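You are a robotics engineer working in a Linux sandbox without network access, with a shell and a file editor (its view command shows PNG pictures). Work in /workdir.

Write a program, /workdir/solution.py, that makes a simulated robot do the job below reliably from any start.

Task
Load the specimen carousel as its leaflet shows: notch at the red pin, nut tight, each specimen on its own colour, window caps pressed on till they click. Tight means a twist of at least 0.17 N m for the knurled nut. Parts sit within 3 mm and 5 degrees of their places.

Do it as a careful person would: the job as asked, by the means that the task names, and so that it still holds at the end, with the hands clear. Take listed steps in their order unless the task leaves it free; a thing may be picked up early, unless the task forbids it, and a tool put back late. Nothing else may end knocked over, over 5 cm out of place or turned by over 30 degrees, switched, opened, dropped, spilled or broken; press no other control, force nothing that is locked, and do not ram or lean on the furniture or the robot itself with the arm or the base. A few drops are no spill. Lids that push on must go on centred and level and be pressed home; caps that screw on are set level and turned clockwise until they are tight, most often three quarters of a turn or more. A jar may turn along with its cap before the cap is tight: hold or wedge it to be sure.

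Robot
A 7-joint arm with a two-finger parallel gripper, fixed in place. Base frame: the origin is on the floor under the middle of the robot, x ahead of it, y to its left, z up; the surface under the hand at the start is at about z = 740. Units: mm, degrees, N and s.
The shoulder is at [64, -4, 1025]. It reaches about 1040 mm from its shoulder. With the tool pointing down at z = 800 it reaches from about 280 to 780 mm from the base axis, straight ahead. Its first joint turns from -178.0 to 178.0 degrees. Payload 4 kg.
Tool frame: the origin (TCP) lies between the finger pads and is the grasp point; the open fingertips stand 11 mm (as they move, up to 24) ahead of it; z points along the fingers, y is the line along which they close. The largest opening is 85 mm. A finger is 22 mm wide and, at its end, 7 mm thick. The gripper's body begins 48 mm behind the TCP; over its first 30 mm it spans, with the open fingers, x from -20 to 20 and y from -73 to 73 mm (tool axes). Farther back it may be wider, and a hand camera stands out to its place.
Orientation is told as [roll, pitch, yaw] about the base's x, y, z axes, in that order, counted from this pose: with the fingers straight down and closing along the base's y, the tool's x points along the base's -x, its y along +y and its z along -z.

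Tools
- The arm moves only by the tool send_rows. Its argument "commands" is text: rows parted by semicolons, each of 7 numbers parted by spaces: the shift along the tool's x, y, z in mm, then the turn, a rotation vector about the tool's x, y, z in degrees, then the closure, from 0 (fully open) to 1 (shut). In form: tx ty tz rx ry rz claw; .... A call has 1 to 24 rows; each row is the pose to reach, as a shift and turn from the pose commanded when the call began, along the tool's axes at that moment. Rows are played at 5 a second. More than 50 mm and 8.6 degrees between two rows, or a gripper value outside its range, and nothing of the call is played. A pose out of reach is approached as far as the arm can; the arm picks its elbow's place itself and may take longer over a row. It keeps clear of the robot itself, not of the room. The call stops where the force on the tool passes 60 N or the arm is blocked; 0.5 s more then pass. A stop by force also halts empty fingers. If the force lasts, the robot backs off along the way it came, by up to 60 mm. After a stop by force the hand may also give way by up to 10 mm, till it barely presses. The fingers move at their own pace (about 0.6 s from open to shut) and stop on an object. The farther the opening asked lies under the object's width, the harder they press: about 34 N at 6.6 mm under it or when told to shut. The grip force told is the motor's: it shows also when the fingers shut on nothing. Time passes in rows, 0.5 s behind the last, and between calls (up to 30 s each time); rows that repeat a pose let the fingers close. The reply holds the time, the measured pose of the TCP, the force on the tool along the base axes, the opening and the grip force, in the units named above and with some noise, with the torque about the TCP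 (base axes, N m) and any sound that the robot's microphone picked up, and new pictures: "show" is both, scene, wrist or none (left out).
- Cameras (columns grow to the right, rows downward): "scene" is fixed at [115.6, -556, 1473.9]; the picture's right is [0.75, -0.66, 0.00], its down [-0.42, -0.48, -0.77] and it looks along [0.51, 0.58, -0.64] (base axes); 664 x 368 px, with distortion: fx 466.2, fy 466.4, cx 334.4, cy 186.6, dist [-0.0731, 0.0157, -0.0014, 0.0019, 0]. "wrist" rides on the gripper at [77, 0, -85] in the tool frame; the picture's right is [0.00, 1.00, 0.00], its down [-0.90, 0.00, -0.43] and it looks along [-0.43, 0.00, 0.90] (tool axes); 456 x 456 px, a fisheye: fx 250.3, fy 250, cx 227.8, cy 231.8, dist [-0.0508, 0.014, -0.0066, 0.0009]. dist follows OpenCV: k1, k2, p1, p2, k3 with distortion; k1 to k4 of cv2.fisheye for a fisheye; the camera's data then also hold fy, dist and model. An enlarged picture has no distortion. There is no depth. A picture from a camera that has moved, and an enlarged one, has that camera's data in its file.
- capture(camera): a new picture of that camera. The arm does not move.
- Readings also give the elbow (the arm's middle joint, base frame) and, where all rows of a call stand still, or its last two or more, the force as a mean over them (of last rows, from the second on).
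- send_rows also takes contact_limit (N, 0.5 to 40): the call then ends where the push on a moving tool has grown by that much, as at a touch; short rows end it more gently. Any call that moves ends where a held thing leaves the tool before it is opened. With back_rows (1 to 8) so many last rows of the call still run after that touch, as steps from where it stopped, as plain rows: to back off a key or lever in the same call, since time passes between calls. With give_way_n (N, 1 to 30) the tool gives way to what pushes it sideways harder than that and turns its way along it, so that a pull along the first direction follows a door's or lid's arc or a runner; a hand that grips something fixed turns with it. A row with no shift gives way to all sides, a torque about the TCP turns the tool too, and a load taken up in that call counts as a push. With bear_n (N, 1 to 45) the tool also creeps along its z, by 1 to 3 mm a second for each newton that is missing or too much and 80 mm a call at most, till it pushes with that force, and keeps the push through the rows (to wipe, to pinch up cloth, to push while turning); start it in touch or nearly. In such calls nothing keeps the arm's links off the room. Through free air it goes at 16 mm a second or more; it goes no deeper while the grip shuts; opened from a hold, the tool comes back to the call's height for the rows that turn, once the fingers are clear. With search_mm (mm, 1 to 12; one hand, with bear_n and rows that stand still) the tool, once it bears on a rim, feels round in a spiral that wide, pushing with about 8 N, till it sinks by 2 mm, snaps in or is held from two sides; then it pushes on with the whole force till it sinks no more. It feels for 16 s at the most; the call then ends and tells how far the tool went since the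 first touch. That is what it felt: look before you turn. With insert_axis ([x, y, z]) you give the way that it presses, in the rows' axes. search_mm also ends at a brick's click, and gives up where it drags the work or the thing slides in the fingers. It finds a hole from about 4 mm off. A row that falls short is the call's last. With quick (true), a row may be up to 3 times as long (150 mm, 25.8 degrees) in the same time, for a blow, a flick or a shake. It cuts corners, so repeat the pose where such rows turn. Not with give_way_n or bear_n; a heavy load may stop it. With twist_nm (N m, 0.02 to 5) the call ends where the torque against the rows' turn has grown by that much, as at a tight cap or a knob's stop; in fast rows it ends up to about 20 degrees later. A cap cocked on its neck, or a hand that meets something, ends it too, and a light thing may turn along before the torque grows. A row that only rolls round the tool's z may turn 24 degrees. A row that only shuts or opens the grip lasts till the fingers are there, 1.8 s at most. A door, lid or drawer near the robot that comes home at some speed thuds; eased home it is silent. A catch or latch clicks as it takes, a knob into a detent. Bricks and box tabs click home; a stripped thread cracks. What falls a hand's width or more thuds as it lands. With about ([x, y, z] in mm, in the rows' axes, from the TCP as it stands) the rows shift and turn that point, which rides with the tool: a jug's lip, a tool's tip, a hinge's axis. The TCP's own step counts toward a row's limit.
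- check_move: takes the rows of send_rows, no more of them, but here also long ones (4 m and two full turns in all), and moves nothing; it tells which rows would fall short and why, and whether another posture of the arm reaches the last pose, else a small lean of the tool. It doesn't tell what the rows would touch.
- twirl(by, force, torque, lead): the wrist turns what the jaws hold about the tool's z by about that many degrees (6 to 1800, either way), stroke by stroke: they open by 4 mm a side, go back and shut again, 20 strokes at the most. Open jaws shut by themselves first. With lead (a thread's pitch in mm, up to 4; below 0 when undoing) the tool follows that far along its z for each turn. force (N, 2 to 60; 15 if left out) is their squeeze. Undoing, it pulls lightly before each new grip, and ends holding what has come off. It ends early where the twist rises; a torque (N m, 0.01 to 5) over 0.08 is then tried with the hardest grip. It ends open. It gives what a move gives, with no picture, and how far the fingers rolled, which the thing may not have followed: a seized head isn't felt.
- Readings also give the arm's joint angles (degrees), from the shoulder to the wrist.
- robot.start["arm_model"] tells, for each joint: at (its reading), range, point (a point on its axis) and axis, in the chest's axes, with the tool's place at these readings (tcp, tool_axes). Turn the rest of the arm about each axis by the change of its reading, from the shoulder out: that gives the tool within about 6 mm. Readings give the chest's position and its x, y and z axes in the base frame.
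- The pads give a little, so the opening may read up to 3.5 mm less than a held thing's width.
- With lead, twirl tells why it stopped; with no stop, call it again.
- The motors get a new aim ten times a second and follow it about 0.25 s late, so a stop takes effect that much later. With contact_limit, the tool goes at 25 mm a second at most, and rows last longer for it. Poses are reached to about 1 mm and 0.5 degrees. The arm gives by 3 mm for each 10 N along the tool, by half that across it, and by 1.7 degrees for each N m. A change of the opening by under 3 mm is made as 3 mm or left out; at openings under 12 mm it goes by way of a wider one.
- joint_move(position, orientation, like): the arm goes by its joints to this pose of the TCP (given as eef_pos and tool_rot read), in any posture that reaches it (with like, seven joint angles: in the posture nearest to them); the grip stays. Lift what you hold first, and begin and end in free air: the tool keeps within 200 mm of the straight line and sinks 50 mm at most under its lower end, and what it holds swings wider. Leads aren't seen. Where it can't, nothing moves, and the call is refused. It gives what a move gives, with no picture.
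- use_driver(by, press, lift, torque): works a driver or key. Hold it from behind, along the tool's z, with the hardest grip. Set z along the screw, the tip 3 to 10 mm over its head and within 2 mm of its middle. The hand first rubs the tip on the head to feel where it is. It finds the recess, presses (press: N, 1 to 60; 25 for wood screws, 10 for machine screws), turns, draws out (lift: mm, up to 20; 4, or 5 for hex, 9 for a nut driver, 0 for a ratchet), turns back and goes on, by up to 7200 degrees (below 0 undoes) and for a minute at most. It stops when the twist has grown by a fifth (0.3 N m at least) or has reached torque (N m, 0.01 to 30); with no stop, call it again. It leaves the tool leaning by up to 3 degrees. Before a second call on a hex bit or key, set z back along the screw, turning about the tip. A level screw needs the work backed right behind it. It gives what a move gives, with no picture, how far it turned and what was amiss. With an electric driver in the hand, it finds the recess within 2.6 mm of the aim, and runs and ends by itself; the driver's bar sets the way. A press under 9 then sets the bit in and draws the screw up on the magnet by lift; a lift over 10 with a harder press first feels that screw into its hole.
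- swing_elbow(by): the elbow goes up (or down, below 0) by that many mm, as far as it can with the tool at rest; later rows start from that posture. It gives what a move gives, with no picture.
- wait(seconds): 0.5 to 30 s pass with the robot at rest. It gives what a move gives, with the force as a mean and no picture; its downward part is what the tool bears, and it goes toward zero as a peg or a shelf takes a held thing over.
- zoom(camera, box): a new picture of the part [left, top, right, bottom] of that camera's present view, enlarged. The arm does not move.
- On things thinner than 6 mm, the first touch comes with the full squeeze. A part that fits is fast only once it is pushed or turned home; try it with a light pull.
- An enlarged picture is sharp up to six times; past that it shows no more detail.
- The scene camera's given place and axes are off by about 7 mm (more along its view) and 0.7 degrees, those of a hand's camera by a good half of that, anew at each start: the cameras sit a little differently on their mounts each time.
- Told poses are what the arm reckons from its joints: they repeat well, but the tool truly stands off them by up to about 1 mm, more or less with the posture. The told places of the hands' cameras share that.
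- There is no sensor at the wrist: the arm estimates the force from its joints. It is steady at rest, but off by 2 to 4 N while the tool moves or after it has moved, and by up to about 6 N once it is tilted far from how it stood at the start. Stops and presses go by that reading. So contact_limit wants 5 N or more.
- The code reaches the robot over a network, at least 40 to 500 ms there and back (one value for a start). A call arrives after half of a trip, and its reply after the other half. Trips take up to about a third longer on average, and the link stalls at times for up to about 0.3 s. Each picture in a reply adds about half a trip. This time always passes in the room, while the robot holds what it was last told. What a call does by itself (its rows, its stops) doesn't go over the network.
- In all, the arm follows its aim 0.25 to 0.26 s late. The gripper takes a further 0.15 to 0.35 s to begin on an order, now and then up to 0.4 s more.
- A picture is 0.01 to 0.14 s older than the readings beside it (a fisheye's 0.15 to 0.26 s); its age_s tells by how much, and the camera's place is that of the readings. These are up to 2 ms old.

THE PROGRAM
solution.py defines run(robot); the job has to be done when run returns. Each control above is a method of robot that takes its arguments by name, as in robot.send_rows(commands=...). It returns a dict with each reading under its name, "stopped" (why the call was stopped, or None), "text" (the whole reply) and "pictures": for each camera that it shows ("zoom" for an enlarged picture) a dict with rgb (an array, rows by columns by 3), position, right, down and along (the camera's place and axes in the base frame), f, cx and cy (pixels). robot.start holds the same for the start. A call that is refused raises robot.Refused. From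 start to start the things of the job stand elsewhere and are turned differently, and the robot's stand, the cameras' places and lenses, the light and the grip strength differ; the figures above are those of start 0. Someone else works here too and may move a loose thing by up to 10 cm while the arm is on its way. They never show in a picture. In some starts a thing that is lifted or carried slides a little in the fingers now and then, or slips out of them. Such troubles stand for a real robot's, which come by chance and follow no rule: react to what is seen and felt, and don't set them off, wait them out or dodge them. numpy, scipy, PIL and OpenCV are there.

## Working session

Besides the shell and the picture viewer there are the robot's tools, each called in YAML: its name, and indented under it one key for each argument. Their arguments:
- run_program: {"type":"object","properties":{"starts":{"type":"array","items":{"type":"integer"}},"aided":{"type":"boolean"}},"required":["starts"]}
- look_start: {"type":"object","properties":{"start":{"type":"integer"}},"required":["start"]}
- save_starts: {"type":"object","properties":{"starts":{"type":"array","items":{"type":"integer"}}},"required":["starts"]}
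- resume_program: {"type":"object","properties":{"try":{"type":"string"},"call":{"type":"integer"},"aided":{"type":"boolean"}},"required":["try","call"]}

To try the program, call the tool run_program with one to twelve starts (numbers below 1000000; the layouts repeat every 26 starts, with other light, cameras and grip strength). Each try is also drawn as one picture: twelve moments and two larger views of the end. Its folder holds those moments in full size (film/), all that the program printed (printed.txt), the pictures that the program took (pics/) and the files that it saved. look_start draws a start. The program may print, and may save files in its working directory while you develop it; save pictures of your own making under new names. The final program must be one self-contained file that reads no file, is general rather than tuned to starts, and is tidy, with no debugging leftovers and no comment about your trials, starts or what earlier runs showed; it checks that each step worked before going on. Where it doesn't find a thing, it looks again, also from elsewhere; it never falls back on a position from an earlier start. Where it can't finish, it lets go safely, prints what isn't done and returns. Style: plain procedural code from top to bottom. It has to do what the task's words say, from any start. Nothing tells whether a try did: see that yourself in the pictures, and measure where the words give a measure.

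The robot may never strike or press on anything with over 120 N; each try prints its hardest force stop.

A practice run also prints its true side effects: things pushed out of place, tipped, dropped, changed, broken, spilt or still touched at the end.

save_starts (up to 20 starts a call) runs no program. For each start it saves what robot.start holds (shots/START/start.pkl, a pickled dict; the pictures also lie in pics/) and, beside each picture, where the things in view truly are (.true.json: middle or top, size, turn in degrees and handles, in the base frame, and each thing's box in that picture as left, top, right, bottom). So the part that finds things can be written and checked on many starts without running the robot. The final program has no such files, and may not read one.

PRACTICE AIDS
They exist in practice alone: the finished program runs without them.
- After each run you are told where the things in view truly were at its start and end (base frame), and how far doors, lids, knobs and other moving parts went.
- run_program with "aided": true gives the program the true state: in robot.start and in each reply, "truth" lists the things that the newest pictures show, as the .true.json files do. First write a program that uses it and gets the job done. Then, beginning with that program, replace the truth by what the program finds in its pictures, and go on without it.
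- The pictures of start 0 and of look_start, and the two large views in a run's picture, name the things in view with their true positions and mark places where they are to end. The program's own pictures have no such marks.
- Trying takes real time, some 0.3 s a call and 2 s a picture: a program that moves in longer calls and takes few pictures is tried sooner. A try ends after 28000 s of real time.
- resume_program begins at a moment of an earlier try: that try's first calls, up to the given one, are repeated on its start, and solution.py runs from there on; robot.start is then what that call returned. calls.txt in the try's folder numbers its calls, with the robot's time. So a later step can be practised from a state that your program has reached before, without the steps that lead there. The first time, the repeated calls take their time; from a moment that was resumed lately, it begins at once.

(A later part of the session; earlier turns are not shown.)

```bash
cd /workdir && cat src/k_main.py && cat src/i_seat.py
```

```text
# ---------------------------------------------------------------- the job

def find_again(s, part, sure=False):
    """Find a part anew, first below where it was last known. Unless that is `sure`, all else is looked at too."""
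    s.parts = all_but(s, part)
    found = add_part(s, [part.kind], landing(s, part.kind, middle_of(part.kind, part.pose)))
    if not (found and sure):
        take_stock(s, survey(s, SURVEYS[0]))
        search(s, part.kind)


def carry(s, part, seat, hold, pose, goal):
    """One move of a part, to its seat or to a resting place, with a look at how it went."""
    s.heard = []
    placed = pick(s, part, hold) and put(s, pose, goal)
    if placed:
        part.pose = raised(pose, -goal.drop)
        if goal.final and part.kind.name in FASTENED:
            seat.fast = tighten(s) if part.kind is NUT else clicked(s)
        release(s)
        rise(s, 30)
    elif still_held(s):
        set_aside(s)
    if not (placed and goal.final and confirm(s, part, seat)):
        find_again(s, part, placed and not goal.final)


def confirm(s, part, seat):
    """Finish a part's seating and check it. True if it sits home."""
    part.pose = seat_pose(s, seat)
    if not seat.fast:
        seat.fast = tighten_anew(s, seat) if part.kind is NUT else press(s, seat)
    if part.kind is NUT:
        withdraw(s)
    views = view_seat(s, seat)
    if not looks_home(s, seat, views):
        return False
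    occupy(s, seat, part)
    measure_carousel(s, views)
    if part.kind is PLATE:
        s.seats = [seat] + read_seats(s, views)
    return True


def pairings(s, kind):
    """The loose parts of a kind, each with the open seat of its colour; those on the stand first, then plain cases."""
    parts = [part for part in s.parts if part.kind is kind and not part.seated]
    seats = [seat for seat in s.seats if seat.kind is kind and not seat.part]
    gaps = [[mismatch(part.tones, seat) + part.tones[seat.colour] + distance_to(part, seat_pose(s, seat)[0]) / 1e4
             for seat in seats] for part in parts]
    pairs = [(parts[i], seats[j]) for i, j in zip(*linear_sum_assignment(gaps))] if parts else []
    return sorted(pairs, key=lambda pair: (distance_to(pair[0], s.stand[0]) > 62, mismatch(pair[0].tones, pair[1]) == 1,
                                           tilt_of(pair[0].pose) > 8, pair[1].colour))


def free_up(s, part, seat):
    """Get a part out of a place from which there is no way to its seat. False if it can't be reached."""
    _, hold, pose, goal = clearing_move(s, part)
    stroke = None if goal else drag_stroke(s, part)
    if goal:
        carry(s, part, seat, hold, pose, goal)
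    elif stroke:
        drag(s, *stroke)
        find_again(s, part, True)
    return bool(goal or stroke)


def advance(s, kind):
    """Make one move toward having the parts of a kind seated. False if there is none to make."""
    if not pairings(s, kind):
        search(s, kind)
    for part, seat in pairings(s, kind):
        if is_engaged(s, seat, part.pose):
            seat.fast = seat.fast and is_home(s, seat, part.pose)
            if not confirm(s, part, seat):
                find_again(s, part, True)
            return True
        if is_home(s, seat, part.pose) and confirm(s, part, seat):
            return True
        for gap in PICK_GAPS:
            part.gap = gap
            _, hold, pose, goal = next_move(s, part, part.pose, raised(seat_pose(s, seat), THREAD * (kind is NUT)))
            if goal:
                carry(s, part, seat, hold, pose, goal)
                return True
    return any(free_up(s, part, seat) for part, seat in pairings(s, kind))


def fill(s, kind):
    """Bring all parts of a kind to their seats. True if they are there."""
    for _ in range(10 + 4 * len(kind.colours)):
        if all(seat.part for seat in s.seats if seat.kind is kind) or not advance(s, kind):
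            break
    return all(seat.part for seat in s.seats if seat.kind is kind)


def final_check(s):
    """Look at the loaded carousel, and take up again what doesn't sit home. True if all does."""
    views = view_carousel(s)
    measure_carousel(s, views)
    for seat in [seat for seat in s.seats if seat.kind is CAP or seat.kind is STUB]:
        part = vacate(seat)
        if looks_home(s, seat, views):
            occupy(s, seat, part)
        else:
            find_again(s, part)
    return all(seat.part for seat in s.seats)


def load_carousel(s):
    """Do the leaflet's steps in their order. Gives what isn't done."""
    views = find_stand(s)
    if not views:
        return ["the stand was not found, so nothing is loaded"]
    s.carousel = raised(s.stand, PLATE_SEAT)
    s.seats = make_seats(PLATE, [(0, 0)], 0.0, [0])
    take_stock(s, views)
    for kind in KINDS:
        search(s, kind)
    for _ in range(3):
        for kind in KINDS:
            if not fill(s, kind):
                return [f"a {kind.name} is not in its seat, and the steps after it are left out"]
        if final_check(s):
            return [f"a {seat.kind.name} is not fast" for seat in s.seats if not seat.fast]
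    return ["not all parts sit home"]


def run(robot):
    s = SimpleNamespace(robot=robot, heard=[], claw=0.0, held=None, parts=[], seats=[], failed=[])
    read(s, robot.start)
    s.aim, s.wrist = s.tool, make_view(s, robot.start["pictures"]["wrist"])
    measure_arm(s)
    try:
        undone = load_carousel(s)
    except robot.Refused as refusal:
        undone = [f"the robot refused a move ({refusal}), and the rest is left out"]
        s.aim = s.tool
        if s.held:
            set_aside(s)
    withdraw(s)
    print("Not done: " + "; ".join(undone) if undone else "The carousel is loaded.")

# ---------------------------------------------------------------- the carousel

def make_seats(kind, places, z, colours):
    return [SimpleNamespace(kind=kind, at=np.array([x, y, z]), colour=colour, part=None, fast=kind.name not in FASTENED)
            for (x, y), colour in zip(places, colours)]


def read_seats(s, views):
    """The seats on the plate, with the colours that are painted round them."""
    def colours(kind, places, radius):
        rings = [ring_pixels(s, views, chain(s.carousel, ([x, y, 0], np.eye(3))), radius, 4.7) for x, y in places]
        return linear_sum_assignment([np.percentile(paint_gaps(rgb * s.gain, kind.colours), 35, axis=0)
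                                      for rgb in rings])[1]

    return (make_seats(NUT, [(0, 0)], NUT_SEAT, [0])
            + make_seats(MOUNT, WELLS, WELL_SEAT, colours(MOUNT, WELLS, 17.3))
            + make_seats(CAP, WELLS, WELL_SEAT, range(3))
            + make_seats(STUB, SOCKETS, SOCKET_SEAT, colours(STUB, SOCKETS, 7.5)))


def seat_pose(s, seat):
    return outward(s.carousel, seat.at), s.carousel[1]


def occupy(s, seat, part):
    seat.part, part.seated, part.pose = part, True, seat_pose(s, seat)


def vacate(seat):
    part, seat.part = seat.part, None
    part.seated = False
    return part


def seated_tubes(s):
    return [(x + dx, y + dy, radius, bore, bottom + dz, top + dz) for seat in s.seats if seat.part
            for dx, dy, dz in [seat.at] for x, y, radius, bore, bottom, top in seat.kind.tubes]


def measure_carousel(s, views):
    """Follow the plate and all that is seated on it: the stand has some play on the board."""
    level = raised(s.carousel, s.stand[0][2] + PLATE_SEAT - s.carousel[0][2])
    s.carousel = fit(s, make_shape(seated_tubes(s), NOTCH, 2.0), level, views, [1, 1, 0.03, 0, 0, 1], (9, 6, 4, 4))
    for seat in s.seats:
        if seat.part:
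            occupy(s, seat, seat.part)


def is_home(s, seat, pose):
    """Whether a part at this pose sits in the seat."""
    home = raised(s.stand, PLATE_SEAT) if seat.kind is PLATE else seat_pose(s, seat)
    return (np.linalg.norm(middle_of(seat.kind, pose) - middle_of(seat.kind, home)) < 2.0 and tilt_of(pose) < 4.5
            and (seat.kind is not PLATE or angle_between(pose[1][:, 0], home[1][:, 0]) < 3.5))


def is_engaged(s, seat, pose):
    """Whether a nut or cap at this pose is so far onto its seat that a pull on it could lift the whole stand."""
    x, y, z = inward(seat_pose(s, seat), pose[0])
    return seat.kind.name in FASTENED and np.hypot(x, y) < 3.0 and z < THREAD + 2.0 and tilt_of(pose) < 8.0


def mismatch(tones, seat):
    """From 0, where a seat's colour is the likeliest for a part, to 1, where it plainly isn't the part's."""
    return min((tones[seat.colour] - tones.min()) / 0.15, 1.0)


def looks_home(s, seat, views):
    """Whether the pictures show the right part, the right way up, in a seat that isn't yet counted as filled."""
    kind, play = seat.kind, [1, 1, 2, 1, 1, 1]
    pose = fit(s, kind.shape, seat_pose(s, seat), views, play, span=2.5)
    found, share = match(s, kind.shape, pose, views)
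    if kind is MOUNT:
        upright = right_way_up(s, views, pose) is pose
    else:
        rival = fit(s, kind.shape, upside_down(kind, pose), views, play)
        upright = merit(found, share) > merit(*match(s, kind.shape, rival, views))
    return upright and share > 0.75 and is_home(s, seat, pose) and mismatch(tones_of(s, views, kind, pose), seat) < 1


def view_carousel(s):
    ahead = bearing(s.board[1][:, 0])
    return look_from(s, outward(s.carousel, 15 * UP), 78, [(ahead - 90, 28), (ahead, 10), (ahead + 90, 28)], 195)


def view_seat(s, seat):
    if seat.kind is PLATE or seat.kind is NUT:
        return view_carousel(s)
    heading = bearing(s.tool[1][:, 0])
    return look_from(s, middle_of(seat.kind, seat_pose(s, seat)), 40, [(heading - 55, 26), (heading + 55, 26)])
```

```bash
cd /workdir && cat src/a_head.py src/b_kit.py src/c_arm.py
```

```text
"""Load the specimen carousel: plate, nut, three mounts, three window caps, six stubs.

Units are mm, degrees and N. A pose is a pair (point, rotation matrix) in the base frame.
A part's own frame has its origin at the middle of its foot and z along its axis, upright.
"""
from contextlib import suppress
from types import SimpleNamespace

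import cv2
import numpy as np
from scipy.ndimage import maximum_filter1d
from scipy.optimize import linear_sum_assignment
from scipy.spatial.transform import Rotation

UP = np.array([0.0, 0.0, 1.0])
FINGERS_DOWN = np.diag([-1.0, 1.0, -1.0])
CAMERA_AT = np.array([77.0, 0.0, -85.0])
CAMERA_AXES = np.array([[0.0, 1.0, 0.0], [-0.903, 0.0, -0.43], [-0.43, 0.0, 0.903]]).T
MOUNT_PLAY = np.array([4.0, 4.0, 8.0, 0.5, 0.5, 0.5])
TABLE_Z = 740.0
REST_Z = 1040.0
TIGHT = 0.25
BOARD_HALF = np.array([135.0, 310.0])
BOARD_THICK = 12.0
MAP_X, MAP_Y = np.arange(-450.0, 350.0), np.arange(-580.0, 580.0)


# ---------------------------------------------------------------- geometry

def turn(vector):
    return Rotation.from_rotvec(vector, degrees=True).as_matrix()


def turn_of(matrix):
    return Rotation.from_matrix(matrix).as_rotvec(degrees=True)


def yaw(angle):
    return turn([0.0, 0.0, angle])


def bearing(vector):
    return np.degrees(np.arctan2(vector[..., 1], vector[..., 0]))


def wrap(angle):
    return (angle + 180.0) % 360.0 - 180.0


def unit(vector):
    return vector / np.linalg.norm(vector, axis=-1, keepdims=True)


def dot(a, b):
    return (a * b).sum(axis=-1)


def angle_between(a, b):
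    return np.degrees(np.arccos(np.clip(dot(a, b), -1.0, 1.0)))


def angle_round(axis, a, b):
    return np.degrees(np.arctan2(dot(np.cross(a, b), axis), dot(a, b)))


def polar(radius, angle):
    return radius * np.cos(np.radians(angle)), radius * np.sin(np.radians(angle))


def slanted(heading, tilt):
    """The direction that leans from the vertical by `tilt` toward `heading`."""
    return np.array([*polar(np.sin(np.radians(tilt)), heading), np.cos(np.radians(tilt))])


def ring(radius, z):
    return np.c_[(*polar(radius, np.arange(0.0, 360.0, 12.0)), np.full(30, z))]


def outward(pose, points):
    """Points of a pose's own frame in the frame that the pose is given in."""
    return np.asarray(points, float) @ pose[1].T + pose[0]


def inward(pose, points):
    return (np.asarray(points, float) - pose[0]) @ pose[1]


def chain(a, b):
    return outward(a, b[0]), a[1] @ b[1]


def inverse(pose):
    return -pose[0] @ pose[1], pose[1].T


def raised(pose, by):
    return pose[0] + by * UP, pose[1]


def is_near(a, b, slack):
    """Whether two poses differ by less than that many mm and degrees."""
    return np.linalg.norm(a[0] - b[0]) < slack and np.linalg.norm(turn_of(a[1].T @ b[1])) < slack


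def tool_axes(heading, lean=0.0):
    """Tool with its camera toward `heading` and its fingers leaning that way by `lean`."""
    return yaw(heading + 180.0) @ turn([0.0, lean, 0.0]) @ FINGERS_DOWN

# ---------------------------------------------------------------- the kit

def make_shape(tubes, lines=(), spacing=1.5, loose=False):
    """Edges of a thing made of upright tubes (x, y, radius, bore, bottom, top) and straight lines."""
    points, steps, flanks = [], [], []
    rims = [(x, y, r, z) for x, y, radius, bore, bottom, top in tubes for r in (radius, bore) for z in {bottom, top}]
    for x, y, r, z in [rim for rim in rims if rim[2] and rims.count(rim) == 1]:
        count = max(12, int(2 * np.pi * r / spacing))
        angles = np.arange(count) * 360.0 / count
        points.append(np.c_[(*polar(r, angles), np.zeros(count))] + [x, y, z])
        steps.append(np.c_[(*polar(2 * np.pi * r / count, angles + 90), np.zeros(count))])
    for x, y, radius, _, bottom, top in tubes:
        count = int((top - bottom) / spacing)
        flanks += [(x, y, radius, bottom + (k + 0.5) * (top - bottom) / count, side)
                   for k in range(count) for side in (-1, 1)]
    for a, b in np.array(lines, float):
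        count = int(np.linalg.norm(b - a) / spacing)
        points.append(a + (b - a) * np.linspace(0.05, 0.95, count)[:, None])
        steps.append(np.tile((b - a) / count, (count, 1)))
    return SimpleNamespace(tubes=np.array([t for t in tubes if t[5] > t[4]], float), points=np.vstack(points),
                           steps=np.vstack(steps), flanks=np.array(flanks), spacing=spacing, loose=loose)


def within(tubes, points, skin=0.0):
    """Which points lie in the wall of one of the tubes, deeper than `skin`."""
    x, y, radius, bore, bottom, top = np.array(tubes, float).T
    r, z = np.hypot(points[:, :1] - x, points[:, 1:2] - y), points[:, 2:]
    return ((r < radius - skin) & (r >= bore) & (z > bottom + skin) & (z < top - skin)).any(axis=1)


def rectangle(x, y, half_x, half_y, z):
    corners = [(x + i * half_x, y + j * half_y, z) for i, j in ((1, 1), (-1, 1), (-1, -1), (1, -1))]
    return list(zip(corners, corners[1:] + corners[:1]))


def axis_turns():
    """Turns that point an upright axis every way, about 15 degrees apart."""
    turns = [np.eye(3), turn([180.0, 0, 0])]
    for tilt in range(15, 180, 15):
        count = round(24 * np.sin(np.radians(tilt)))
        turns += [turn([*polar(tilt, k * 360 / count), 0]) for k in range(count)]
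    return turns


def make_kind(name, width, band, entry, colours, body, tubes, lines=(), spacing=1.5, turns=None):
    """A sort of part.

    The pads hold it `width` apart, anywhere on the `band` of its axis. It sinks into its seat by `entry`.
    Its `body` is drums (x, y, radius, bottom, top); its `tubes` and `lines` are the edges as they show.
    It is recognised up to `span` away from where it is looked for.
    """
    radius = max(piece[2] for piece in body)
    grid = np.mgrid[-radius:radius:19j, -radius:radius:19j, 0.5:band[1] - 0.5:10j].reshape(3, -1).T
    return SimpleNamespace(name=name, width=width, band=band, height=band[1], entry=entry, colours=colours, body=body,
                           radius=radius, tubes=tubes, turns=turns or axis_turns(), filling=grid[within(tubes, grid)],
                           shape=make_shape(tubes, lines, spacing, True), span=max(9.0, 0.45 * radius))


WELLS = [polar(40.0, a) for a in (60, 180, 300)]
SOCKETS = [polar(43.0, a) for a in (15, -15)] + [polar(48.0, a) for a in (105, 135, 225, 255)]
HOLDERS = [(x, y) for x in (-20.0, -90.0) for y in (-115.0, -175.0, -235.0)]
LABEL = (-123.0, 234.0, 8.0, 57.0)
NOTCH = rectangle(57.5, 0, 4.5, 5.2, 4.7)[:3]
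PLATE_SEAT, NUT_SEAT, WELL_SEAT, SOCKET_SEAT, HOLDER_SEAT, THREAD = 28.0, 21.0, 5.0, 6.0, 1.0, 7.0

BOARD = make_shape([(x, y, 6.0, 1.8, 0, 8) for x, y in HOLDERS], rectangle(0, 0, *BOARD_HALF - 0.5, -0.5), 3.0)
STAND = make_shape([(0, 0, 18, 0, 14, 28), (0, 0, 2.9, 0, 28, 58), (58.5, 0, 3.9, 0, 14, 37)],
                   rectangle(0, 0, 64.55, 44.43, 13.3))
PLATE = make_kind(
    "plate", 22.0, (9.0, 21.0), 31.0, ["steel"],
    [(0, 0, 62, 0, 5), (0, 0, 11, 5, 21)]
    + [(*at, 14.7, 5, 10.5) for at in WELLS] + [(*at, 5.5, 5, 13) for at in SOCKETS],
    [(0, 0, 62, 0, 0, 4.7), (0, 0, 11, 3.3, 4.7, 20.6)]
    + [tube for at in WELLS for tube in ((*at, 19.7, 0, 4.7, 4.7), (*at, 14.7, 12.7, 4.7, 10.3))]
    + [tube for at in SOCKETS for tube in ((*at, 9.15, 0, 4.7, 4.7), (*at, 5.45, 1.7, 4.7, 12.5))],
    NOTCH, 2.5, [yaw(angle) for angle in range(0, 360, 3)] + [
        turn([*polar(tilt, side), 0]) @ yaw(angle) for tilt, step in ((12, 60), (24, 30), (36, 20))
        for side in range(0, 360, step) for angle in range(0, 360, 8)])
NUT = make_kind("nut", 24.0, (6.0, 16.0), 3.0, ["brass"], [(0, 0, 7, 0, 6), (0, 0, 12.1, 6, 16)],
                [(0, 0, 7, 3.25, 0, 6), (0, 0, 12.2, 3.25, 6, 15.8)])
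MOUNT = make_kind("mount", 25.0, (0.0, 18.0), 5.5, ["red", "green", "black"], [(0, 0, 12.5, 0, 18)],
                  [(0, 0, 12.38, 0, 0.7, 17.55)])
CAP = make_kind("cap", 33.2, (0.0, 20.0), 18.0, ["brass"] * 3, [(0, 0, 16.7, 0, 20)],
                [(0, 0, 16.9, 14.9, 0, 19.8), (0, 0, 16.9, 10.6, 19.8, 20.2), (0, 0, 14.9, 0, 19.8, 19.8)])
STUB = make_kind("stub", 12.7, (7.5, 18.0), 7.0, ["purple", "orange", "white", "brown", "yellow", "blue"],
                 [(0, 0, 1.6, 0, 7.5), (0, 0, 6.35, 7.5, 18)],
                 [(0, 0, 1.55, 0, 0.3, 8.2), (0, 0, 6.42, 0, 8.2, 17.8), (0, 0, 4.1, 0, 17.8, 17.8)], spacing=1.0)
KINDS = [PLATE, NUT, MOUNT, CAP, STUB]
FASTENED = ("nut", "cap")
PAINTS = {"table": (108, 131, 103), "board": (79, 80, 77), "steel": (125, 121, 102), "brass": (125, 96, 36),
          "red": (135, 30, 24), "green": (40, 98, 46), "black": (36, 35, 31), "purple": (80, 57, 101),
          "orange": (165, 82, 33), "white": (175, 168, 147), "brown": (80, 51, 30), "yellow": (165, 130, 27),
          "blue": (47, 76, 120)}


def middle_of(kind, pose):
    return outward(pose, kind.height / 2 * UP)


def pose_about(kind, middle, axes):
    return middle - axes[:, 2] * kind.height / 2, axes


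def upside_down(kind, pose):
    """The pose turned over so that the band, which looks much the same both ways up, stays where it is."""
    return outward(pose, sum(kind.band) * UP), pose[1] @ turn([180.0, 0, 0])


def tilt_of(pose):
    return angle_between(pose[1][:, 2], UP)


# ---------------------------------------------------------------- arm

def read(s, reply):
    s.reply = reply
    s.tool = (np.array(reply["eef_pos"], float),
              Rotation.from_euler("xyz", reply["tool_rot"], degrees=True).as_matrix() @ FINGERS_DOWN)
    s.opening = reply["opening"]
    s.heard += [line for line in reply["text"].splitlines() if line.startswith("heard")]


def measure_arm(s):
    """Shoulder point and link lengths, from the arm's model."""
    model = s.robot.start["arm_model"]
    points = np.array(model["point"])
    s.shoulder = np.array(s.robot.start["chest position"]) + [*points[0, :2], points[1, 2]]
    s.upper_arm = np.linalg.norm(points[3] - points[1])
    s.forearm = np.linalg.norm(points[5] - points[3])
    s.hand = np.linalg.norm(model["tcp"] - points[5])
    s.reach = s.upper_arm + s.forearm - 9.0


def wrist_offset(s, pose):
    return pose[0] - s.hand * pose[1][..., 2] - s.shoulder


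def posture(s, pose):
    """The seven joint angles that reach a pose, or a stack of poses, with the elbow up."""
    wrist = wrist_offset(s, pose)
    length = np.linalg.norm(wrist, axis=-1, keepdims=True)
    hinge = unit(np.cross(UP, wrist))
    cosine = np.clip((s.upper_arm ** 2 + length ** 2 - s.forearm ** 2) / (2 * s.upper_arm * length), -1, 1)
    upper = (cosine * wrist + np.sqrt(1 - cosine ** 2) * np.cross(wrist, hinge)) / length
    fore = unit(wrist - s.upper_arm * upper)
    along, closing = pose[1][..., 2], -pose[1][..., 1]
    knuckle = unit(np.cross(fore, along) + 1e-6 * hinge)
    knuckle *= np.where(dot(knuckle, hinge) < -0.3, -1.0, 1.0)[..., None]
    return np.array([bearing(wrist), angle_between(upper, UP), 0 * length[..., 0], angle_between(upper, fore),
                     -angle_round(fore, hinge, knuckle), angle_round(knuckle, fore, along),
                     -angle_round(along, knuckle, closing)])


def strain(s, pose):
    """0 for an easy posture, growing toward the joints' ends; infinite out of reach."""
    _, _, _, elbow, twist, bend, roll = np.abs(posture(s, pose))
    excess = np.array([roll / 250, (roll - 110) / 15, (twist - 60) / 40, (25 - bend) / 25, (28 - elbow) / 15])
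    possible = (np.linalg.norm(wrist_offset(s, pose), axis=-1) < s.reach) & (elbow < 133) & (bend < 108) & (roll < 163)
    return np.where(possible, np.maximum(excess, 0).sum(axis=0), np.inf)


def within_reach(s, pose):
    """The pose, drawn level toward the robot as far as the arm's length demands."""
    wrist = wrist_offset(s, pose)
    level = np.array([*wrist[:2], 0.0])
    over = np.linalg.norm(level) - np.sqrt(max((s.reach - 0.5) ** 2 - wrist[2] ** 2, 1.0))
    return pose[0] - max(0.0, over) * unit(level), pose[1]


def lean_and_heading(s, pose):
    """Split a tool's turn into a lean and a heading that never wraps through the wrist's end stop."""
    side = np.cross(-UP, pose[1][:, 2])
    lean = side / max(np.linalg.norm(side), 1e-9) * angle_between(-UP, pose[1][:, 2])
    ahead = bearing(wrist_offset(s, pose))
    return lean, ahead + wrap(bearing(turn(-lean) @ pose[1][:, 0]) - ahead)


def between(s, a, b, step=40.0, twist=8.2, count=None):
    """Poses from a (left out) to b, close enough to each other to be rows."""
    (lean_a, heading_a), (lean_b, heading_b) = lean_and_heading(s, a), lean_and_heading(s, b)
    swing = np.linalg.norm(lean_b - lean_a) + abs(heading_b - heading_a)
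    count = count or int(max(np.linalg.norm(b[0] - a[0]) / step, swing / twist)) + 1
    return [(a[0] + k * (b[0] - a[0]),
             turn(lean_a + k * (lean_b - lean_a)) @ tool_axes(heading_a + k * (heading_b - heading_a)))
            for k in np.arange(1, count + 1) / count]


def play(s, poses, **options):
    """Send the poses as rows. False if a call was stopped or fell short."""
    poses = [row for a, b in zip([s.aim] + poses, poses) for row in between(s, a, b, 48.0, 8.4)]
    for first in range(0, len(poses), 24):
        batch = poses[first:first + 24]
        steps = [chain(inverse(s.aim), pose) for pose in batch]
        rows = [" ".join(f"{v:.3f}" for v in [*shift, *turn_of(axes), s.claw]) for shift, axes in steps]
        read(s, s.robot.send_rows(commands="; ".join(rows), **options))
        s.aim = batch[-1]
        if s.reply["stopped"] or not is_near(s.tool, s.aim, 6.0):
            s.aim = s.tool
            return False
    return True


def glide(s, poses):
    """Move through free air. True if the tool arrived."""
    done = play(s, poses)
    s.aim = s.tool
    return done


def set_opening(s, width):
    s.claw = float(np.clip(1.0 - width / 85.0, 0.0, 1.0))


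def move_fingers(s, width):
    set_opening(s, width)
    play(s, [s.aim, s.aim])


def swing_to(s, pose):
    """Go by the joints, which also unwinds the wrist and sets the elbow upright. Where there is no way, stay."""
    orientation = Rotation.from_matrix(pose[1] @ FINGERS_DOWN).as_euler("xyz", degrees=True)
    with suppress(s.robot.Refused):
        read(s, s.robot.joint_move(position=pose[0].tolist(), orientation=orientation.tolist(),
                                   like=posture(s, pose).round(1).tolist()))
    s.aim = s.tool
```

```bash
cd /workdir && ls runs | tail -12; cat dev/ev.sh; dev/ev.sh 029_start76 0 330 | head -120
```

```text
026_start63
026_start64
026_start68
026_start70
027_start64
028_start64
029_start65
029_start66
029_start67
029_start69
029_start71
029_start76
#!/bin/bash
# ev.sh run t0 t1 : condensed trace
grep -E "plan |inspect\)|find_again |comb |survey  |left the tool|glide failed|has_room.*False|set_aside|heard: thud|INJECT|SLID|False \(|nudge|search_mm|Error|looks_home.*False" /workdir/runs/$1/trace.txt | grep -v "= None (find_again\|= None (comb\|= None (set_aside\|= None (inspect" | sed -e 's/  */ /g' -e 's/; the commanded.*//' -e 's/survey .*/survey/' -e 's/comb .*/comb/' | awk -v a=${2:-0} -v b=${3:-99999} '$1>=a && $1<=b' | cut -c1-${4:-210}
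 9.4 survey
 48.2 = <plate steel 0.10 b[ 49.3 215.3 -0. ] tilt 0.0@-138 err[-0.5 0.5 0.5] ttilt 0> (inspect) 12cpu
 80.1 = <mount red 0.12 b[-146.6 281.8 -5.3] tilt 31.9@180 err[0. 0.5 0.4] ttilt 32> (inspect) 3cpu
 85.7 = <mount green 0.19 b[-78. 125.3 -0. ] tilt 0.0@118 err[-1. 0.9 0. ] ttilt 0> (inspect) 
 93.7 = <stub brown 0.17 b[122. 99.5 0. ] tilt 0.0@167 err[-1.1 0.5 0. ] ttilt 0> (inspect) 
 101.2 = <nut brass 0.04 b[ 67.1 100. -0. ] tilt 0.0@-112 err[-1. 0.2 0. ] ttilt 0> (inspect) 
 108.5 = <cap brass 0.05 b[ 74.6 -102.6 -0. ] tilt 0.0@22 err[-1. 0.6 -0. ] ttilt 0> (inspect) 
 115.0 = <stub blue 0.17 b[ 163.1 -149.3 -12. ] tilt 0.0@154 err[-0.7 0.7 -0. ] ttilt 0> (inspect) 
 122.5 = <cap brass 0.07 b[ 54.8 -170.7 -0. ] tilt 0.0@-78 err[-1. 0.5 -0. ] ttilt 0> (inspect) 
 130.7 = <stub purple 0.13 b[-182.3 -178.5 -12. ] tilt 0.0@179 err[-1.2 0.3 -0. ] ttilt 0> (inspect) 
 136.7 = <stub white 0.18 b[ -53.5 -191.2 0. ] tilt 0.0@168 err[-1.4 1.3 -0. ] ttilt 0> (inspect) 
 151.8 = <cap brass 0.06 b[ 85. -313.2 -2.9] tilt 34.3@-90 err[-1.2 0.2 -0.7] ttilt 35> (inspect) 
 158.8 = <stub orange 0.22 b[-108.3 -330. -12. ] tilt 0.0@168 err[-0.5 0.6 -0. ] ttilt 0> (inspect) 
 164.2 = <stub yellow 0.20 b[ -15.8 -333.4 -12. ] tilt 0.0@-179 err[-1. 1. -0.] ttilt 0> (inspect) 
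 171.9 = <mount black 0.12 b[-126.5 148.1 -0. ] tilt 0.0@9 err[-0.5 -0.2 0. ] ttilt 0> (inspect) 
 171.9 plan 2.2 goal(final=True entry=31.0 drop=0.0 b[-2.2 0.5 28. ] tilt 0.0@-74) pitch 0 inhand [ 0. 0. 20.8] j [19. 65. 0. 44. -0. 71. 1.] [ 0. 51. 0. 72. -0. 58. -5.]
 192.2 #98 send_rows {'bear_n': 14, 'search_mm': 4, 'insert_axis': [0.0087, -0.0035, 1.0]} p [649.3, -0.2, 823.9] F [0.7, 1.3, 1.6] open 21.1 q [3, 48, 6, 76, -6, 54, 0] the tool went since the first touch: [-1
 217.8 looks_home seat(plate steel) [v102 v104 v107] -> False 
 217.8 = False (confirm) 
 217.8 find_again <plate steel 0.10 b[-2.2 0.5 28. ] tilt 0.0@-74 err[ 0.5 0.8 -8.5] ttilt 3> False
 223.7 = <plate steel 0.06 b[-2. 0.1 36.6] tilt 3.6@-170 err[-0.1 0.3 0. ] ttilt 3> (inspect) 10cpu
 223.7 survey
 259.4 = <plate steel 0.05 b[-2.2 -0.1 36.7] tilt 3.8@-177 err[-0.2 0.3 0.2] ttilt 3> (inspect) 9cpu
 259.4 plan 2.5 goal(final=True entry=31.0 drop=0.0 b[-2.2 0.5 28. ] tilt 0.0@-74) pitch 0 inhand [ 0. 0. 20.8] j [-0. 47. 0. 77. -0. 52. 1.] [ 0. 51. 0. 72. -0. 58. 5.]
 285.9 #138 send_rows {'bear_n': 14, 'search_mm': 4, 'insert_axis': [0.0035, -0.0017, 1.0]} p [649.7, 0.2, 824.3] F [-0.7, 1.3, 1.4] open 21.1 q [-4, 49, -8, 74, 8, 55, 0] the tool went since the first touch: [
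 311.0 looks_home seat(plate steel) [v142 v144 v147] -> False 
 311.0 = False (confirm) 
 311.0 find_again <plate steel 0.05 b[-2.2 0.5 28. ] tilt 0.0@-74 err[ 0.5 0.8 -8.5] ttilt 3> False
 316.9 = <plate steel 0.08 b[-2. 0.3 36.6] tilt 3.6@-174 err[0. 0.6 0.1] ttilt 3> (inspect) 8cpu
 316.9 survey
```

```bash
cd /workdir && awk '$1>=172 && $1<=220' runs/029_start76/trace.txt | cut -c1-420 | head -60; echo ......; awk '$1>=355 && $1<=400' runs/029_start76/trace.txt | cut -c1-420 | head -60
```

```text
  176.1     match 1916 0.94 b[ 48.6 215.   -0. ] tilt 0.0@-147 [v89]
  176.1     #90 send_rows {'contact_limit': 10} p [703.0, 214.7, 799.3] F [-0.8, 0.7, 0.3] open 31.7 q [19, 64, 2, 44, -2, 72, 2] 
  177.8     #91 send_rows {'contact_limit': 8} p [702.6, 215.9, 788.2] F [-0.7, 1.4, 0.0] open 31.7 q [19, 65, 2, 45, -1, 70, 2] 
  182.2   = True (pick) 
  182.2   put  ([651.5   0.8 780. ] lean 180) goal(final=True entry=31.0 drop=0.0 b[-2.2  0.5 28. ] tilt 0.0@-74)
  185.7     measure_hold 
  185.7     = [v95 False] (measure_hold) 
  185.7     hold shift [-0.73, -0.8, 0.03] turn [-0.   0.5  0.6] share 0.87  err[-1.4  0.5 -0.5] ttilt 0 
  185.7     has_room  ([652.2  -0.  816.3] lean 0) -> True  
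  185.7     insert  ([651.5   0.8 780. ] lean 180) goal(final=True entry=31.0 drop=0.0 b[-2.2  0.5 28. ] tilt 0.0@-74)
  187.4       #97 send_rows {'contact_limit': 7} p [651.0, 0.1, 825.1] F [0.4, 0.4, 1.3] open 21.1 q [3, 50, 7, 71, -6, 60, 0] stopped in row 21: touch
  192.2       #98 send_rows {'bear_n': 14, 'search_mm': 4, 'insert_axis': [0.0087, -0.0035, 1.0]} p [649.3, -0.2, 823.9] F [0.7, 1.3, 1.6] open 21.1 q [3, 48, 6, 76, -6, 54, 0] the tool went since the first touch: [-1.6, -0.2, -1.3] | stopped in row 8: it sank and bears again, or is held from two sides; the commanded pose is now the measured one
  201.5     = True (insert) 
  201.5   = True (put) 
  204.0   confirm  <plate steel 0.10 b[-2.2  0.5 28. ] tilt 0.0@-74 err[ 0.5  0.8 -8.5] ttilt 3> seat(plate steel)
  217.8       match 5973 0.81 b[-2.   0.2 36.3] tilt 2.5@-173 [v102 v104 v107]
  217.8       match 414 0.31 b[-3.4 -0.2 66. ] tilt 176.8@7 [v102 v104 v107]
  217.8     looks_home  seat(plate steel) [v102 v104 v107] -> False  
  217.8   = False (confirm) 
  217.8   find_again  <plate steel 0.10 b[-2.2  0.5 28. ] tilt 0.0@-74 err[ 0.5  0.8 -8.5] ttilt 3> False
  217.8     inspect  [plate] [651.5   0.8 790.5]
......
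  365.5     match 1891 0.94 b[-2.7  0.8 36.7] tilt 3.9@180 [v169]
  365.5     #170 send_rows {'contact_limit': 10} p [647.7, 1.2, 835.5] F [-0.4, 0.6, 0.6] open 31.4 q [-9, 48, -17, 76, 16, 54, -11] 
  367.3     #171 send_rows {'contact_limit': 8} p [648.1, 1.5, 824.6] F [-0.8, 1.0, 1.3] open 31.4 q [-9, 49, -17, 77, 16, 53, -12] 
  371.6   = True (pick) 
  371.6   put  ([651.5   0.8 780. ] lean 180) goal(final=True entry=31.0 drop=0.0 b[-2.2  0.5 28. ] tilt 0.0@-74)
  373.5     measure_hold 
  373.5     = [v175 False] (measure_hold) 
  373.5     hold shift [-0.03, -0.92, 0.14] turn [-0.  -0.7  3.3] share 0.87  err[-1.6  1.1  0.1] ttilt 2 
  373.5     has_room  ([651.7  -0.1 816.3] lean 1) -> True  
  373.5     insert  ([651.5   0.8 780. ] lean 180) goal(final=True entry=31.0 drop=0.0 b[-2.2  0.5 28. ] tilt 0.0@-74)
  375.2       #177 send_rows {'contact_limit': 7} p [651.3, -0.3, 816.8] F [-0.1, 1.1, 1.2] open 21.1 q [-9, 52, -18, 72, 16, 58, -13] 
  380.6       #178 send_rows {'contact_limit': 7} p [651.3, -0.1, 816.3] F [-0.5, 1.2, 3.3] open 21.1 q [-9, 52, -18, 72, 16, 58, -13] 
  382.2     = True (insert) 
  382.2   = True (put) 
  384.8   confirm  <plate steel 0.08 b[-2.2  0.5 28. ] tilt 0.0@-74 err[-0.5  0.8  0.5] ttilt 0> seat(plate steel)
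  398.3       match 6985 0.94 b[-1.7  0.4 28.2] tilt 0.1@-80 [v183 v185 v188]
  398.3       match 433 0.32 b[-2.   0.2 58.1] tilt 178.3@-36 [v183 v185 v188]
  398.3     looks_home  seat(plate steel) [v183 v185 v188] -> True  
  398.3     carousel shift [0.44, -0.04, 0.05] yaw -1.02 at [ 0.4 -0.  28.1] share 6955 0.94
  398.3     read_seats  [v183 v185 v188] -> [seat(nut brass) seat(mount red) seat(mount black) seat(mount green) seat(cap brass) seat(cap brass) seat(cap brass) seat(stub purple) seat(stub orange) seat(stub white) seat(stub brown) seat(stub yellow) seat(stub blue)]  
  398.3   = True (confirm) 
  398.3 = None (carry) 
  398.3 plan 1.1 goal(final=True entry=3.0 drop=0.0 b[-1.7  0.4 56.1] tilt 0.0@-71) pitch 0 inhand [ 0.   0.  16.7] j [ 9. 64.  0. 49. -0. 67.  1.] [ 0. 49.  0. 70. -0. 60. -1.]
  398.3 carry  <nut brass 0.04 b[ 67.1 100.   -0. ] tilt 0.0@-112 err[-1.   0.2  0. ] ttilt 0> seat(nut brass) ([ 0.   0.  27.7] lean 0) ([651.9   0.8 808.1] lean 180) goal(final=True entry=3.0 drop=0.0 b[-1.7  0.4 56.1] tilt 0.0@-71)
  398.3   pick  <nut brass 0.04 b[ 67.1 100.   -0. ] tilt 0.0@-112 err[-1.   0.2  0. ] ttilt 0> ([ 0.   0.  27.7] lean 0)
```

```bash
cd /workdir && cat src/g_look.py; ls runs/029_start76 | head -30; ls runs/029_start76/pics | head -80
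```

```text
# ---------------------------------------------------------------- looking about

RAYS = unit(np.array([[-0.45, 0, 0.893], [-0.26, 0, 0.966], [-0.42, 0.375, 0.83], [-0.42, -0.375, 0.83]]))
VIEW_AXES = np.array([turn([*polar(lean, side), 0]) @ tool_axes(heading) for heading in range(0, 360, 15)
                      for lean, side in [(0, 0)] + [(lean, side) for lean in (15, 30) for side in range(0, 360, 45)]])
SURVEYS = [[(-130, 0), (-130, 250), (70, 250), (70, 0), (70, -250), (-130, -250)],
           [(-60, -135), (-60, 135), (60, 135), (60, 400), (-200, 400), (-260, 135), (-260, -135), (-200, -400),
            (60, -400), (60, -135)]]


def look_from(s, point, radius, directions, distance=165.0):
    """Enlarged pictures of a point from about these (heading, tilt) directions, as far as the arm gets there."""
    axes, rays = np.repeat(VIEW_AXES, len(RAYS), axis=0), np.tile(RAYS, (len(VIEW_AXES), 1))
    sights = np.einsum("nij,nj->ni", axes, rays)
    tools = (point - axes @ CAMERA_AT - distance * sights, axes)
    costs = strain(s, tools) + angle_between(axes[..., 2], -UP) / 20 + (radius > 40) * 10 * np.abs(rays[:, 1])
    roomy, hand, views = roomy_relief(s), hand_points(85.0), []
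    set_opening(s, 85.0)
    for direction in directions:
        roll = np.abs(posture(s, tools)[6] - posture(s, s.aim)[6])
        total = costs + roll / 70 + angle_between(-sights, slanted(*direction)) / 5
        order = np.argsort(total)[:min(150, np.isfinite(total).sum())]
        order = order[headroom(s, roomy, hand, (tools[0][order], axes[order])) > 0]
        if len(order) and travel(s, (tools[0][order[0]], axes[order[0]])):
            views.append(look(s, point, radius))
    return views


def survey(s, stops):
    """Pictures straight down from above these points of the board's frame."""
    axes, views = tool_axes(bearing(s.board[1][:, 0]), 10.0), []
    set_opening(s, 85.0)
    for x, y in stops:
        if travel(s, within_reach(s, (outward(s.board, [x, y, 330]) - axes @ CAMERA_AT, axes))):
            views.append(zoom_box(s, s.wrist.centre - [0, 72], 105))
    return views


def find_stand(s):
    """Find the board and the stand, and with them how the hand camera sits. Gives the survey, or None."""
    level = [20, 20, 0, 0, 0, 3]
    views = [make_view(s, s.robot.start["pictures"]["scene"], False)]
    for _ in range(3):
        s.mount = (np.zeros(3), np.eye(3))
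        s.board = s.stand = rough_board(s, views)
        s.leaflets = np.full(len(MAP_Y), BOARD_HALF[0])
        withdraw(s)
        views = survey(s, SURVEYS[0])
        s.board = s.stand = fit(s, BOARD, rough_board(s, views), views, level, (20, 20, 14, 10, 8, 6))
        ahead = bearing(s.board[1][:, 0])
        close = look_from(s, outward(s.board, 25 * UP), 85, [(ahead - 90, 26), (ahead, 3), (ahead + 90, 26)], 200)
        stand = fit(s, STAND, s.board, close, [20, 20, 0, 0, 0, 0.3], (6, 4, 3), span=25, calibrate=True)
        board = fit(s, BOARD, (stand[0], s.board[1]), views, level, (9, 6, 4))
        s.board, s.stand = fit_together(s, [(BOARD, board, views, level), (STAND, stand, close, level)],
                                        (9, 9, 6, 6, 4, 4, 3, 3), calibrate=True)
        if match(s, STAND, s.stand, close)[1] > 0.8:
            measure_light(s, views)
            s.leaflets = leaflet_foot(s, views)
            return views
        views.append(make_view(s, s.robot.capture(camera="scene")["pictures"]["scene"], False))
    return None


def view_place(s, near, radius, distance):
    ahead = bearing(s.board[1][:, 0])
    side = 55 if inward(s.board, s.aim[0])[1] > inward(s.board, near)[1] else -55
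    return look_from(s, near, radius, [(ahead + side, 28), (ahead - side, 28)], distance)


def inspect(s, kinds, near):
    """Look at a place from two sides, and at a part that isn't upright also toward its ends. Gives it, or None."""
    radius, distance = (78, 200) if kinds[0] is PLATE else (34, 165)
    views = view_place(s, near, radius, distance)
    part = identify(s, kinds, near, views) if views else None
    if part and tilt_of(part.pose) > 8:
        near, heading = middle_of(part.kind, part.pose), bearing(part.pose[1][:, 2])
        views += look_from(s, near, radius, [(heading, 42), (heading + 180, 42)], distance)
        part = identify(s, [part.kind], near, views)
    return part


def is_missing(s, kind):
    return sum(part.kind is kind for part in s.parts) < len(kind.colours)


def distance_to(part, point):
    return np.linalg.norm((middle_of(part.kind, part.pose) - point)[:2])


def is_new(s, part):
    middle = middle_of(part.kind, part.pose)
    return all(other.kind is not part.kind or distance_to(other, middle) > 8 for other in s.parts)


def add_part(s, kinds, near):
    """Inspect a place and note the part that is there, if it is a new one."""
    part = inspect(s, kinds, near)
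    if part and is_new(s, part):
        s.parts.append(part)
        return True
    return False


def take_stock(s, views):
    """Bring the list of loose parts into line with a survey."""
    spots = find_spots(s, views, [part for part in s.parts if part.seated])
    for part in list(s.parts):
        if not part.seated and all(distance_to(part, spot.at) > 14 for spot in spots):
            s.parts = all_but(s, part)
            add_part(s, [part.kind], middle_of(part.kind, part.pose))
    for spot in sorted(spots, key=lambda spot: (spot.radius < 35, spot.faint, -inward(s.board, spot.at)[1])):
        kinds = [kind for kind in KINDS if is_missing(s, kind) and (kind is PLATE) == (spot.radius > 35)]
        if kinds and all(distance_to(part, spot.at) > part.kind.radius + 6 for part in s.parts):
            add_part(s, kinds, spot.at + 3 * UP)


def landing(s, kind, point):
    """About where the middle of a part comes to rest if it falls from a point."""
    point = inward(s.board, point)
    return outward(s.board, [*point[:2], min(point[2], under(relief(s, s.parts), point) + kind.height / 2)])


def mesh(kind, radius):
    """Level points within a radius, so close together that no part of a kind can hide between them."""
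    ticks = np.arange(-6, 7) * 1.44 * kind.span
    return np.array([(x, y, 0) for x in ticks for y in ticks if np.hypot(x, y) < radius])


def comb(s, kind, places, views):
    """Try a kind's shape at each of these places, for parts that the colours don't give away."""
    for place in places:
        part = is_missing(s, kind) and identify(s, [kind], landing(s, kind, place + 60 * UP), views)
        if part and is_new(s, part):
            add_part(s, [kind], middle_of(kind, part.pose))


def search(s, kind):
    """Look all over the table, on the stand and at the holders till no part of a kind is missing."""
    if is_missing(s, kind):
        take_stock(s, survey(s, SURVEYS[1]))
    if is_missing(s, kind):
        comb(s, kind, outward(s.stand, mesh(kind, 84)), view_carousel(s))
    for x, y in HOLDERS + [(LABEL[0], LABEL[1] + along) for along in (-40, 0, 40)]:
        if is_missing(s, kind) and kind is STUB:
            views = view_place(s, outward(s.board, [x, y, 8]), 34, 165)
            comb(s, kind, outward(s.board, mesh(kind, 20) + [x, y, 0]), views)
    if is_missing(s, kind):
        take_stock(s, survey(s, SURVEYS[0]))

calls.txt
film
film.png
log.pkl
pics
printed.txt
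solution.py
trace.txt
000_scene.json
000_scene.png
000_wrist.json
000_wrist.png
005_zoom.json
005_zoom.png
007_zoom.json
007_zoom.png
010_zoom.json
010_zoom.png
012_zoom.json
012_zoom.png
015_zoom.json
015_zoom.png
017_zoom.json
017_zoom.png
020_zoom.json
020_zoom.png
022_zoom.json
022_zoom.png
026_zoom.json
026_zoom.png
029_zoom.json
029_zoom.png
031_zoom.json
031_zoom.png
034_zoom.json
034_zoom.png
036_zoom.json
036_zoom.png
039_zoom.json
039_zoom.png
043_zoom.json
043_zoom.png
045_zoom.json
045_zoom.png
048_zoom.json
048_zoom.png
050_zoom.json
050_zoom.png
053_zoom.json
053_zoom.png
055_zoom.json
055_zoom.png
058_zoom.json
058_zoom.png
060_zoom.json
060_zoom.png
063_zoom.json
063_zoom.png
065_zoom.json
065_zoom.png
068_zoom.json
068_zoom.png
070_zoom.json
070_zoom.png
073_zoom.json
073_zoom.png
075_zoom.json
075_zoom.png
078_zoom.json
078_zoom.png
080_zoom.json
080_zoom.png
082_zoom.json
082_zoom.png
085_zoom.json
085_zoom.png
087_zoom.json
087_zoom.png
089_zoom.json
089_zoom.png
092_zoom.json
092_zoom.png
094_zoom.json
094_zoom.png
096_zoom.json
096_zoom.png
099_zoom.json
099_zoom.png
```

```bash
cd /workdir && cat dev/dbg.py | head -150; grep -n "stand\|calib" runs/029_start76/trace.txt | head -10 | cut -c1-300
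```

```text
# ================= debugging (not part of the final program)
import pickle as _pk, time as _time, traceback as _tb
_D = SimpleNamespace(f=None, depth=0, s=None, views=[], truth={}, events=[], last_share=None)
np.set_printoptions(precision=1, suppress=True, linewidth=250)
def _log(*a):
    t = _D.s.reply["t"] if _D.s is not None and hasattr(_D.s, "reply") else 0
    print(f"{t:7.1f} " + "  " * _D.depth + " ".join(str(x) for x in a), file=_D.f, flush=True)
def _pose(p):
    s = _D.s
    return f"b{inward(s.board, p[0])} tilt {tilt_of(p):.1f}@{bearing(p[1][:,2]):.0f}"
def _show(x):
    if isinstance(x, SimpleNamespace):
        if hasattr(x, "robot"): return ""
        if hasattr(x, "band"): return x.name
        if hasattr(x, "tones"): return f"<{x.kind.name} {x.kind.colours[int(np.argmin(x.tones))]} {min(x.tones):.2f} {_pose(x.pose)}{_terr(x.kind, x.pose)}>"
        if hasattr(x, "colour"): return f"seat({x.kind.name} {x.kind.colours[x.colour]})"
        if hasattr(x, "final"): return f"goal(final={x.final} entry={x.entry} drop={x.drop} {_pose(x.pose)})"
        if hasattr(x, "at"): return f"spot(r{x.radius:.0f} {inward(_D.s.board, x.at)[:2].round()})"
        if hasattr(x, "rgb"): return f"v{getattr(x, 'n', '?')}"
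        return "ns"
    if isinstance(x, tuple) and len(x) == 2 and np.shape(x[1]) == (3, 3): return f"({np.array(x[0])} lean {angle_between(x[1][:,2], -UP):.0f})"
    if isinstance(x, (list, tuple)): return "[" + " ".join(_show(y) for y in x[:16]) + "]"
    if isinstance(x, (float, np.floating)): return f"{x:.2f}"
    return "array" if isinstance(x, np.ndarray) and x.size > 9 else str(x)
_NAMES = {'mount': 'polished mount', 'nut': 'knurled nut', 'stub': 'tall stub', 'cap': 'window cap', 'plate': 'carousel plate'}
def _terr(kind, pose):
    T = [t for t in _D.truth if t['name'] == _NAMES[kind.name]]
    if not T: return ""
    m = middle_of(kind, pose); t = min(T, key=lambda t: np.linalg.norm(m - t['centre']))
    return f" err{m - t['centre']} ttilt {t['tilt']}"
def _wrap(name, pre=True, event=None):
    f = globals()[name]
    def g(*a, **k):
        if a and hasattr(a[0], "robot"): _D.s = a[0]
        args = " ".join(_show(x) for x in a)
        if pre: _log(name, args)
        _D.depth += 1; t0 = _time.process_time()
        try: r = f(*a, **k)
        finally: _D.depth -= 1
        _log("=" if pre else name + " " + args + " ->", _show(r), f"({name})" if pre else "", f"{_time.process_time()-t0:.0f}cpu" if _time.process_time()-t0 > 3 else "")
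        if event and event(r): _D.events.append(f"{_D.s.reply['t']:.0f}:{name}({' '.join(x.kind.name for x in a if hasattr(x,'kind')) or (_D.s.held.kind.name if _D.s.held else '')})")
        return r
    globals()[name] = g
_no = lambda r: not r
for _n in "find_stand take_stock inspect carry measure_hold final_check".split(): _wrap(_n)
for _n in "pick put insert tighten press confirm".split(): _wrap(_n, event=_no)
for _n in "find_again set_aside drag best_spin free_up".split(): _wrap(_n, event=lambda r: True)
_wrap("survey"); _wrap("comb"); _wrap("has_room", False, _no); _wrap("looks_home", False, _no); _wrap("withdraw", False, lambda r: not _D.s.tool[0][2] > 1000 or abs(_D.s.reply["joint angles"][4]) > 20); _wrap("read_seats", False)
_fs = find_spots
def find_spots(s, views, known):
    r = _fs(s, views, known); _log("spots", " ".join(_show(x) for x in r[:30])); return r
_nm = next_move
def next_move(s, part, pose, seat, stops=2):
    r = _nm(s, part, pose, seat, stops)
    if stops == 2:
        _log("plan", f"{r[0]:.1f}", _show(r[3]), *([] if r[3] is None else ["pitch", round(angle_between(r[1][1][:, 2], -UP)), "inhand", inward(r[1], np.mean(part.kind.band) * UP), "j", posture(s, chain(pose, r[1])).round(), posture(s, chain(r[2], r[1])).round()]))
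    return r
_match = match
def match(s, shape, pose, views, reach=4):
    r = _match(s, shape, pose, views, reach)
    import sys
    if sys._getframe(1).f_code.co_name not in ("recognise", "<lambda>", "measure_hold"): _log(f"match {r[0]:.0f} {r[1]:.2f}", _pose(pose), _show(views))
    return r
_mh = measure_hold
def measure_hold(s):
    h = s.held.hold; k = s.held.kind; before = inward(s.tool, middle_of(k, pose_in_hand(s))); p0 = pose_in_hand(s)
    r, slid = _mh(s)
    p1 = pose_in_hand(s); hid = r.hidden; hide(s, r, []); sh = _match(s, k.shape, p1, [r])[1]; r.hidden = hid
    r.copy.held = (k.name, p0, p1)
    _log("hold shift", (inward(s.tool, middle_of(k, p1)) - before).round(2).tolist(), "turn", turn_of(p1[1] @ p0[1].T) @ s.tool[1], f"share {sh:.2f}", _terr(k, p1), "SLID" * bool(slid))
    if slid: _D.events.append(f"{s.reply['t']:.0f}:slid({k.name})")
    return r, slid
_mc = measure_carousel
def measure_carousel(s, views):
    p = s.carousel; _mc(s, views)
    _log("carousel shift", (s.carousel[0] - p[0]).round(2).tolist(), f"yaw {turn_of(s.carousel[1] @ p[1].T)[2]:.2f}", "at", inward(s.stand, s.carousel[0]), "share %.0f %.2f" % _match(s, make_shape(seated_tubes(s), NOTCH, 2.0), s.carousel, views))
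_zb = zoom_box
def zoom_box(s, middle, half):
    v = _zb(s, middle, half); v.n = _D.n - 1; c = SimpleNamespace(**vars(v)); c.hidden = None; c.rgb = cv2.imencode(".png", v.rgb)[1]; v.copy = c; _D.views.append(c); return v
class _Rb:
    def __init__(self, r): self.r = r; self.start = r.start; self.Refused = r.Refused
    def __getattr__(self, k):
        f = getattr(self.r, k)
        def g(**kw):
            r = f(**kw); _D.n += 1
            if r.get("truth"): _D.truth = r["truth"]
            keys = ("t:", "eef_pos", "tool_rot", "force:", "ft_torque", "opening", "finger_force", "joint angles", "elbow", "chest", "joints allow", "mean force", "truth")
            extra = " | ".join(l for l in r["text"].split("\n") if not l.startswith(keys))
            opts = {a: b for a, b in kw.items() if a != "commands"}
            if k != "zoom" and (opts or extra or r.get("stopped")) and "eef_pos" in r:
                _log(f"#{_D.n-1}", k, opts if k != "joint_move" else "", "p", r["eef_pos"], "F", r["force"], "open", r["opening"], "q", np.round(r["joint angles"]).astype(int).tolist(), extra[:260].replace("; the commanded pose now lies on the row's line, as far along as the tool got", "").replace("the force on the tool changed by as much as was asked", "touch"))
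            if "heard" in extra and "snap" not in extra or r.get("stopped") and "as much as was asked" not in r["stopped"] and k != "twirl" and "search_mm" not in kw: _D.events.append(f"{r['t']:.0f}:{extra[:70]}")
            if "search_mm" in kw: _D.events.append(f"{r['t']:.0f}:search({_D.s.held.kind.name})")
            return r
        return g
_glide = glide
def glide(s, poses):
    r = _glide(s, poses)
    if not r: _log("glide failed", f"#{_D.n-1}", _show(poses[-1]), _show(s.tool), s.reply["joint angles"], s.reply["stopped"])
    return r
_run = run
def run(robot):
    _D.f = open("trace.txt", "w"); _D.n = 2; _D.events = []; _D.views = []; _D.depth = 0
    try: _run(_Rb(robot))
    except Exception: print(_tb.format_exc()[-900:]); _log(_tb.format_exc())
    s = _D.s
    print(f"t={s.reply['t']:.0f}", "; ".join(_D.events).replace("stopped in row", "row").replace("; the commanded pose is", "").replace("the held thing left the tool", "left")[:900])
    _pk.dump(dict(views=_D.views, **{k: getattr(s, k, None) for k in ("mount", "board", "stand", "gain", "leaflets", "carousel")}), open("log.pkl", "wb"))
1:    0.0 find_stand 
7:   39.6 = [v5 v7 v9 v11 v13 v15] (find_stand) 
```

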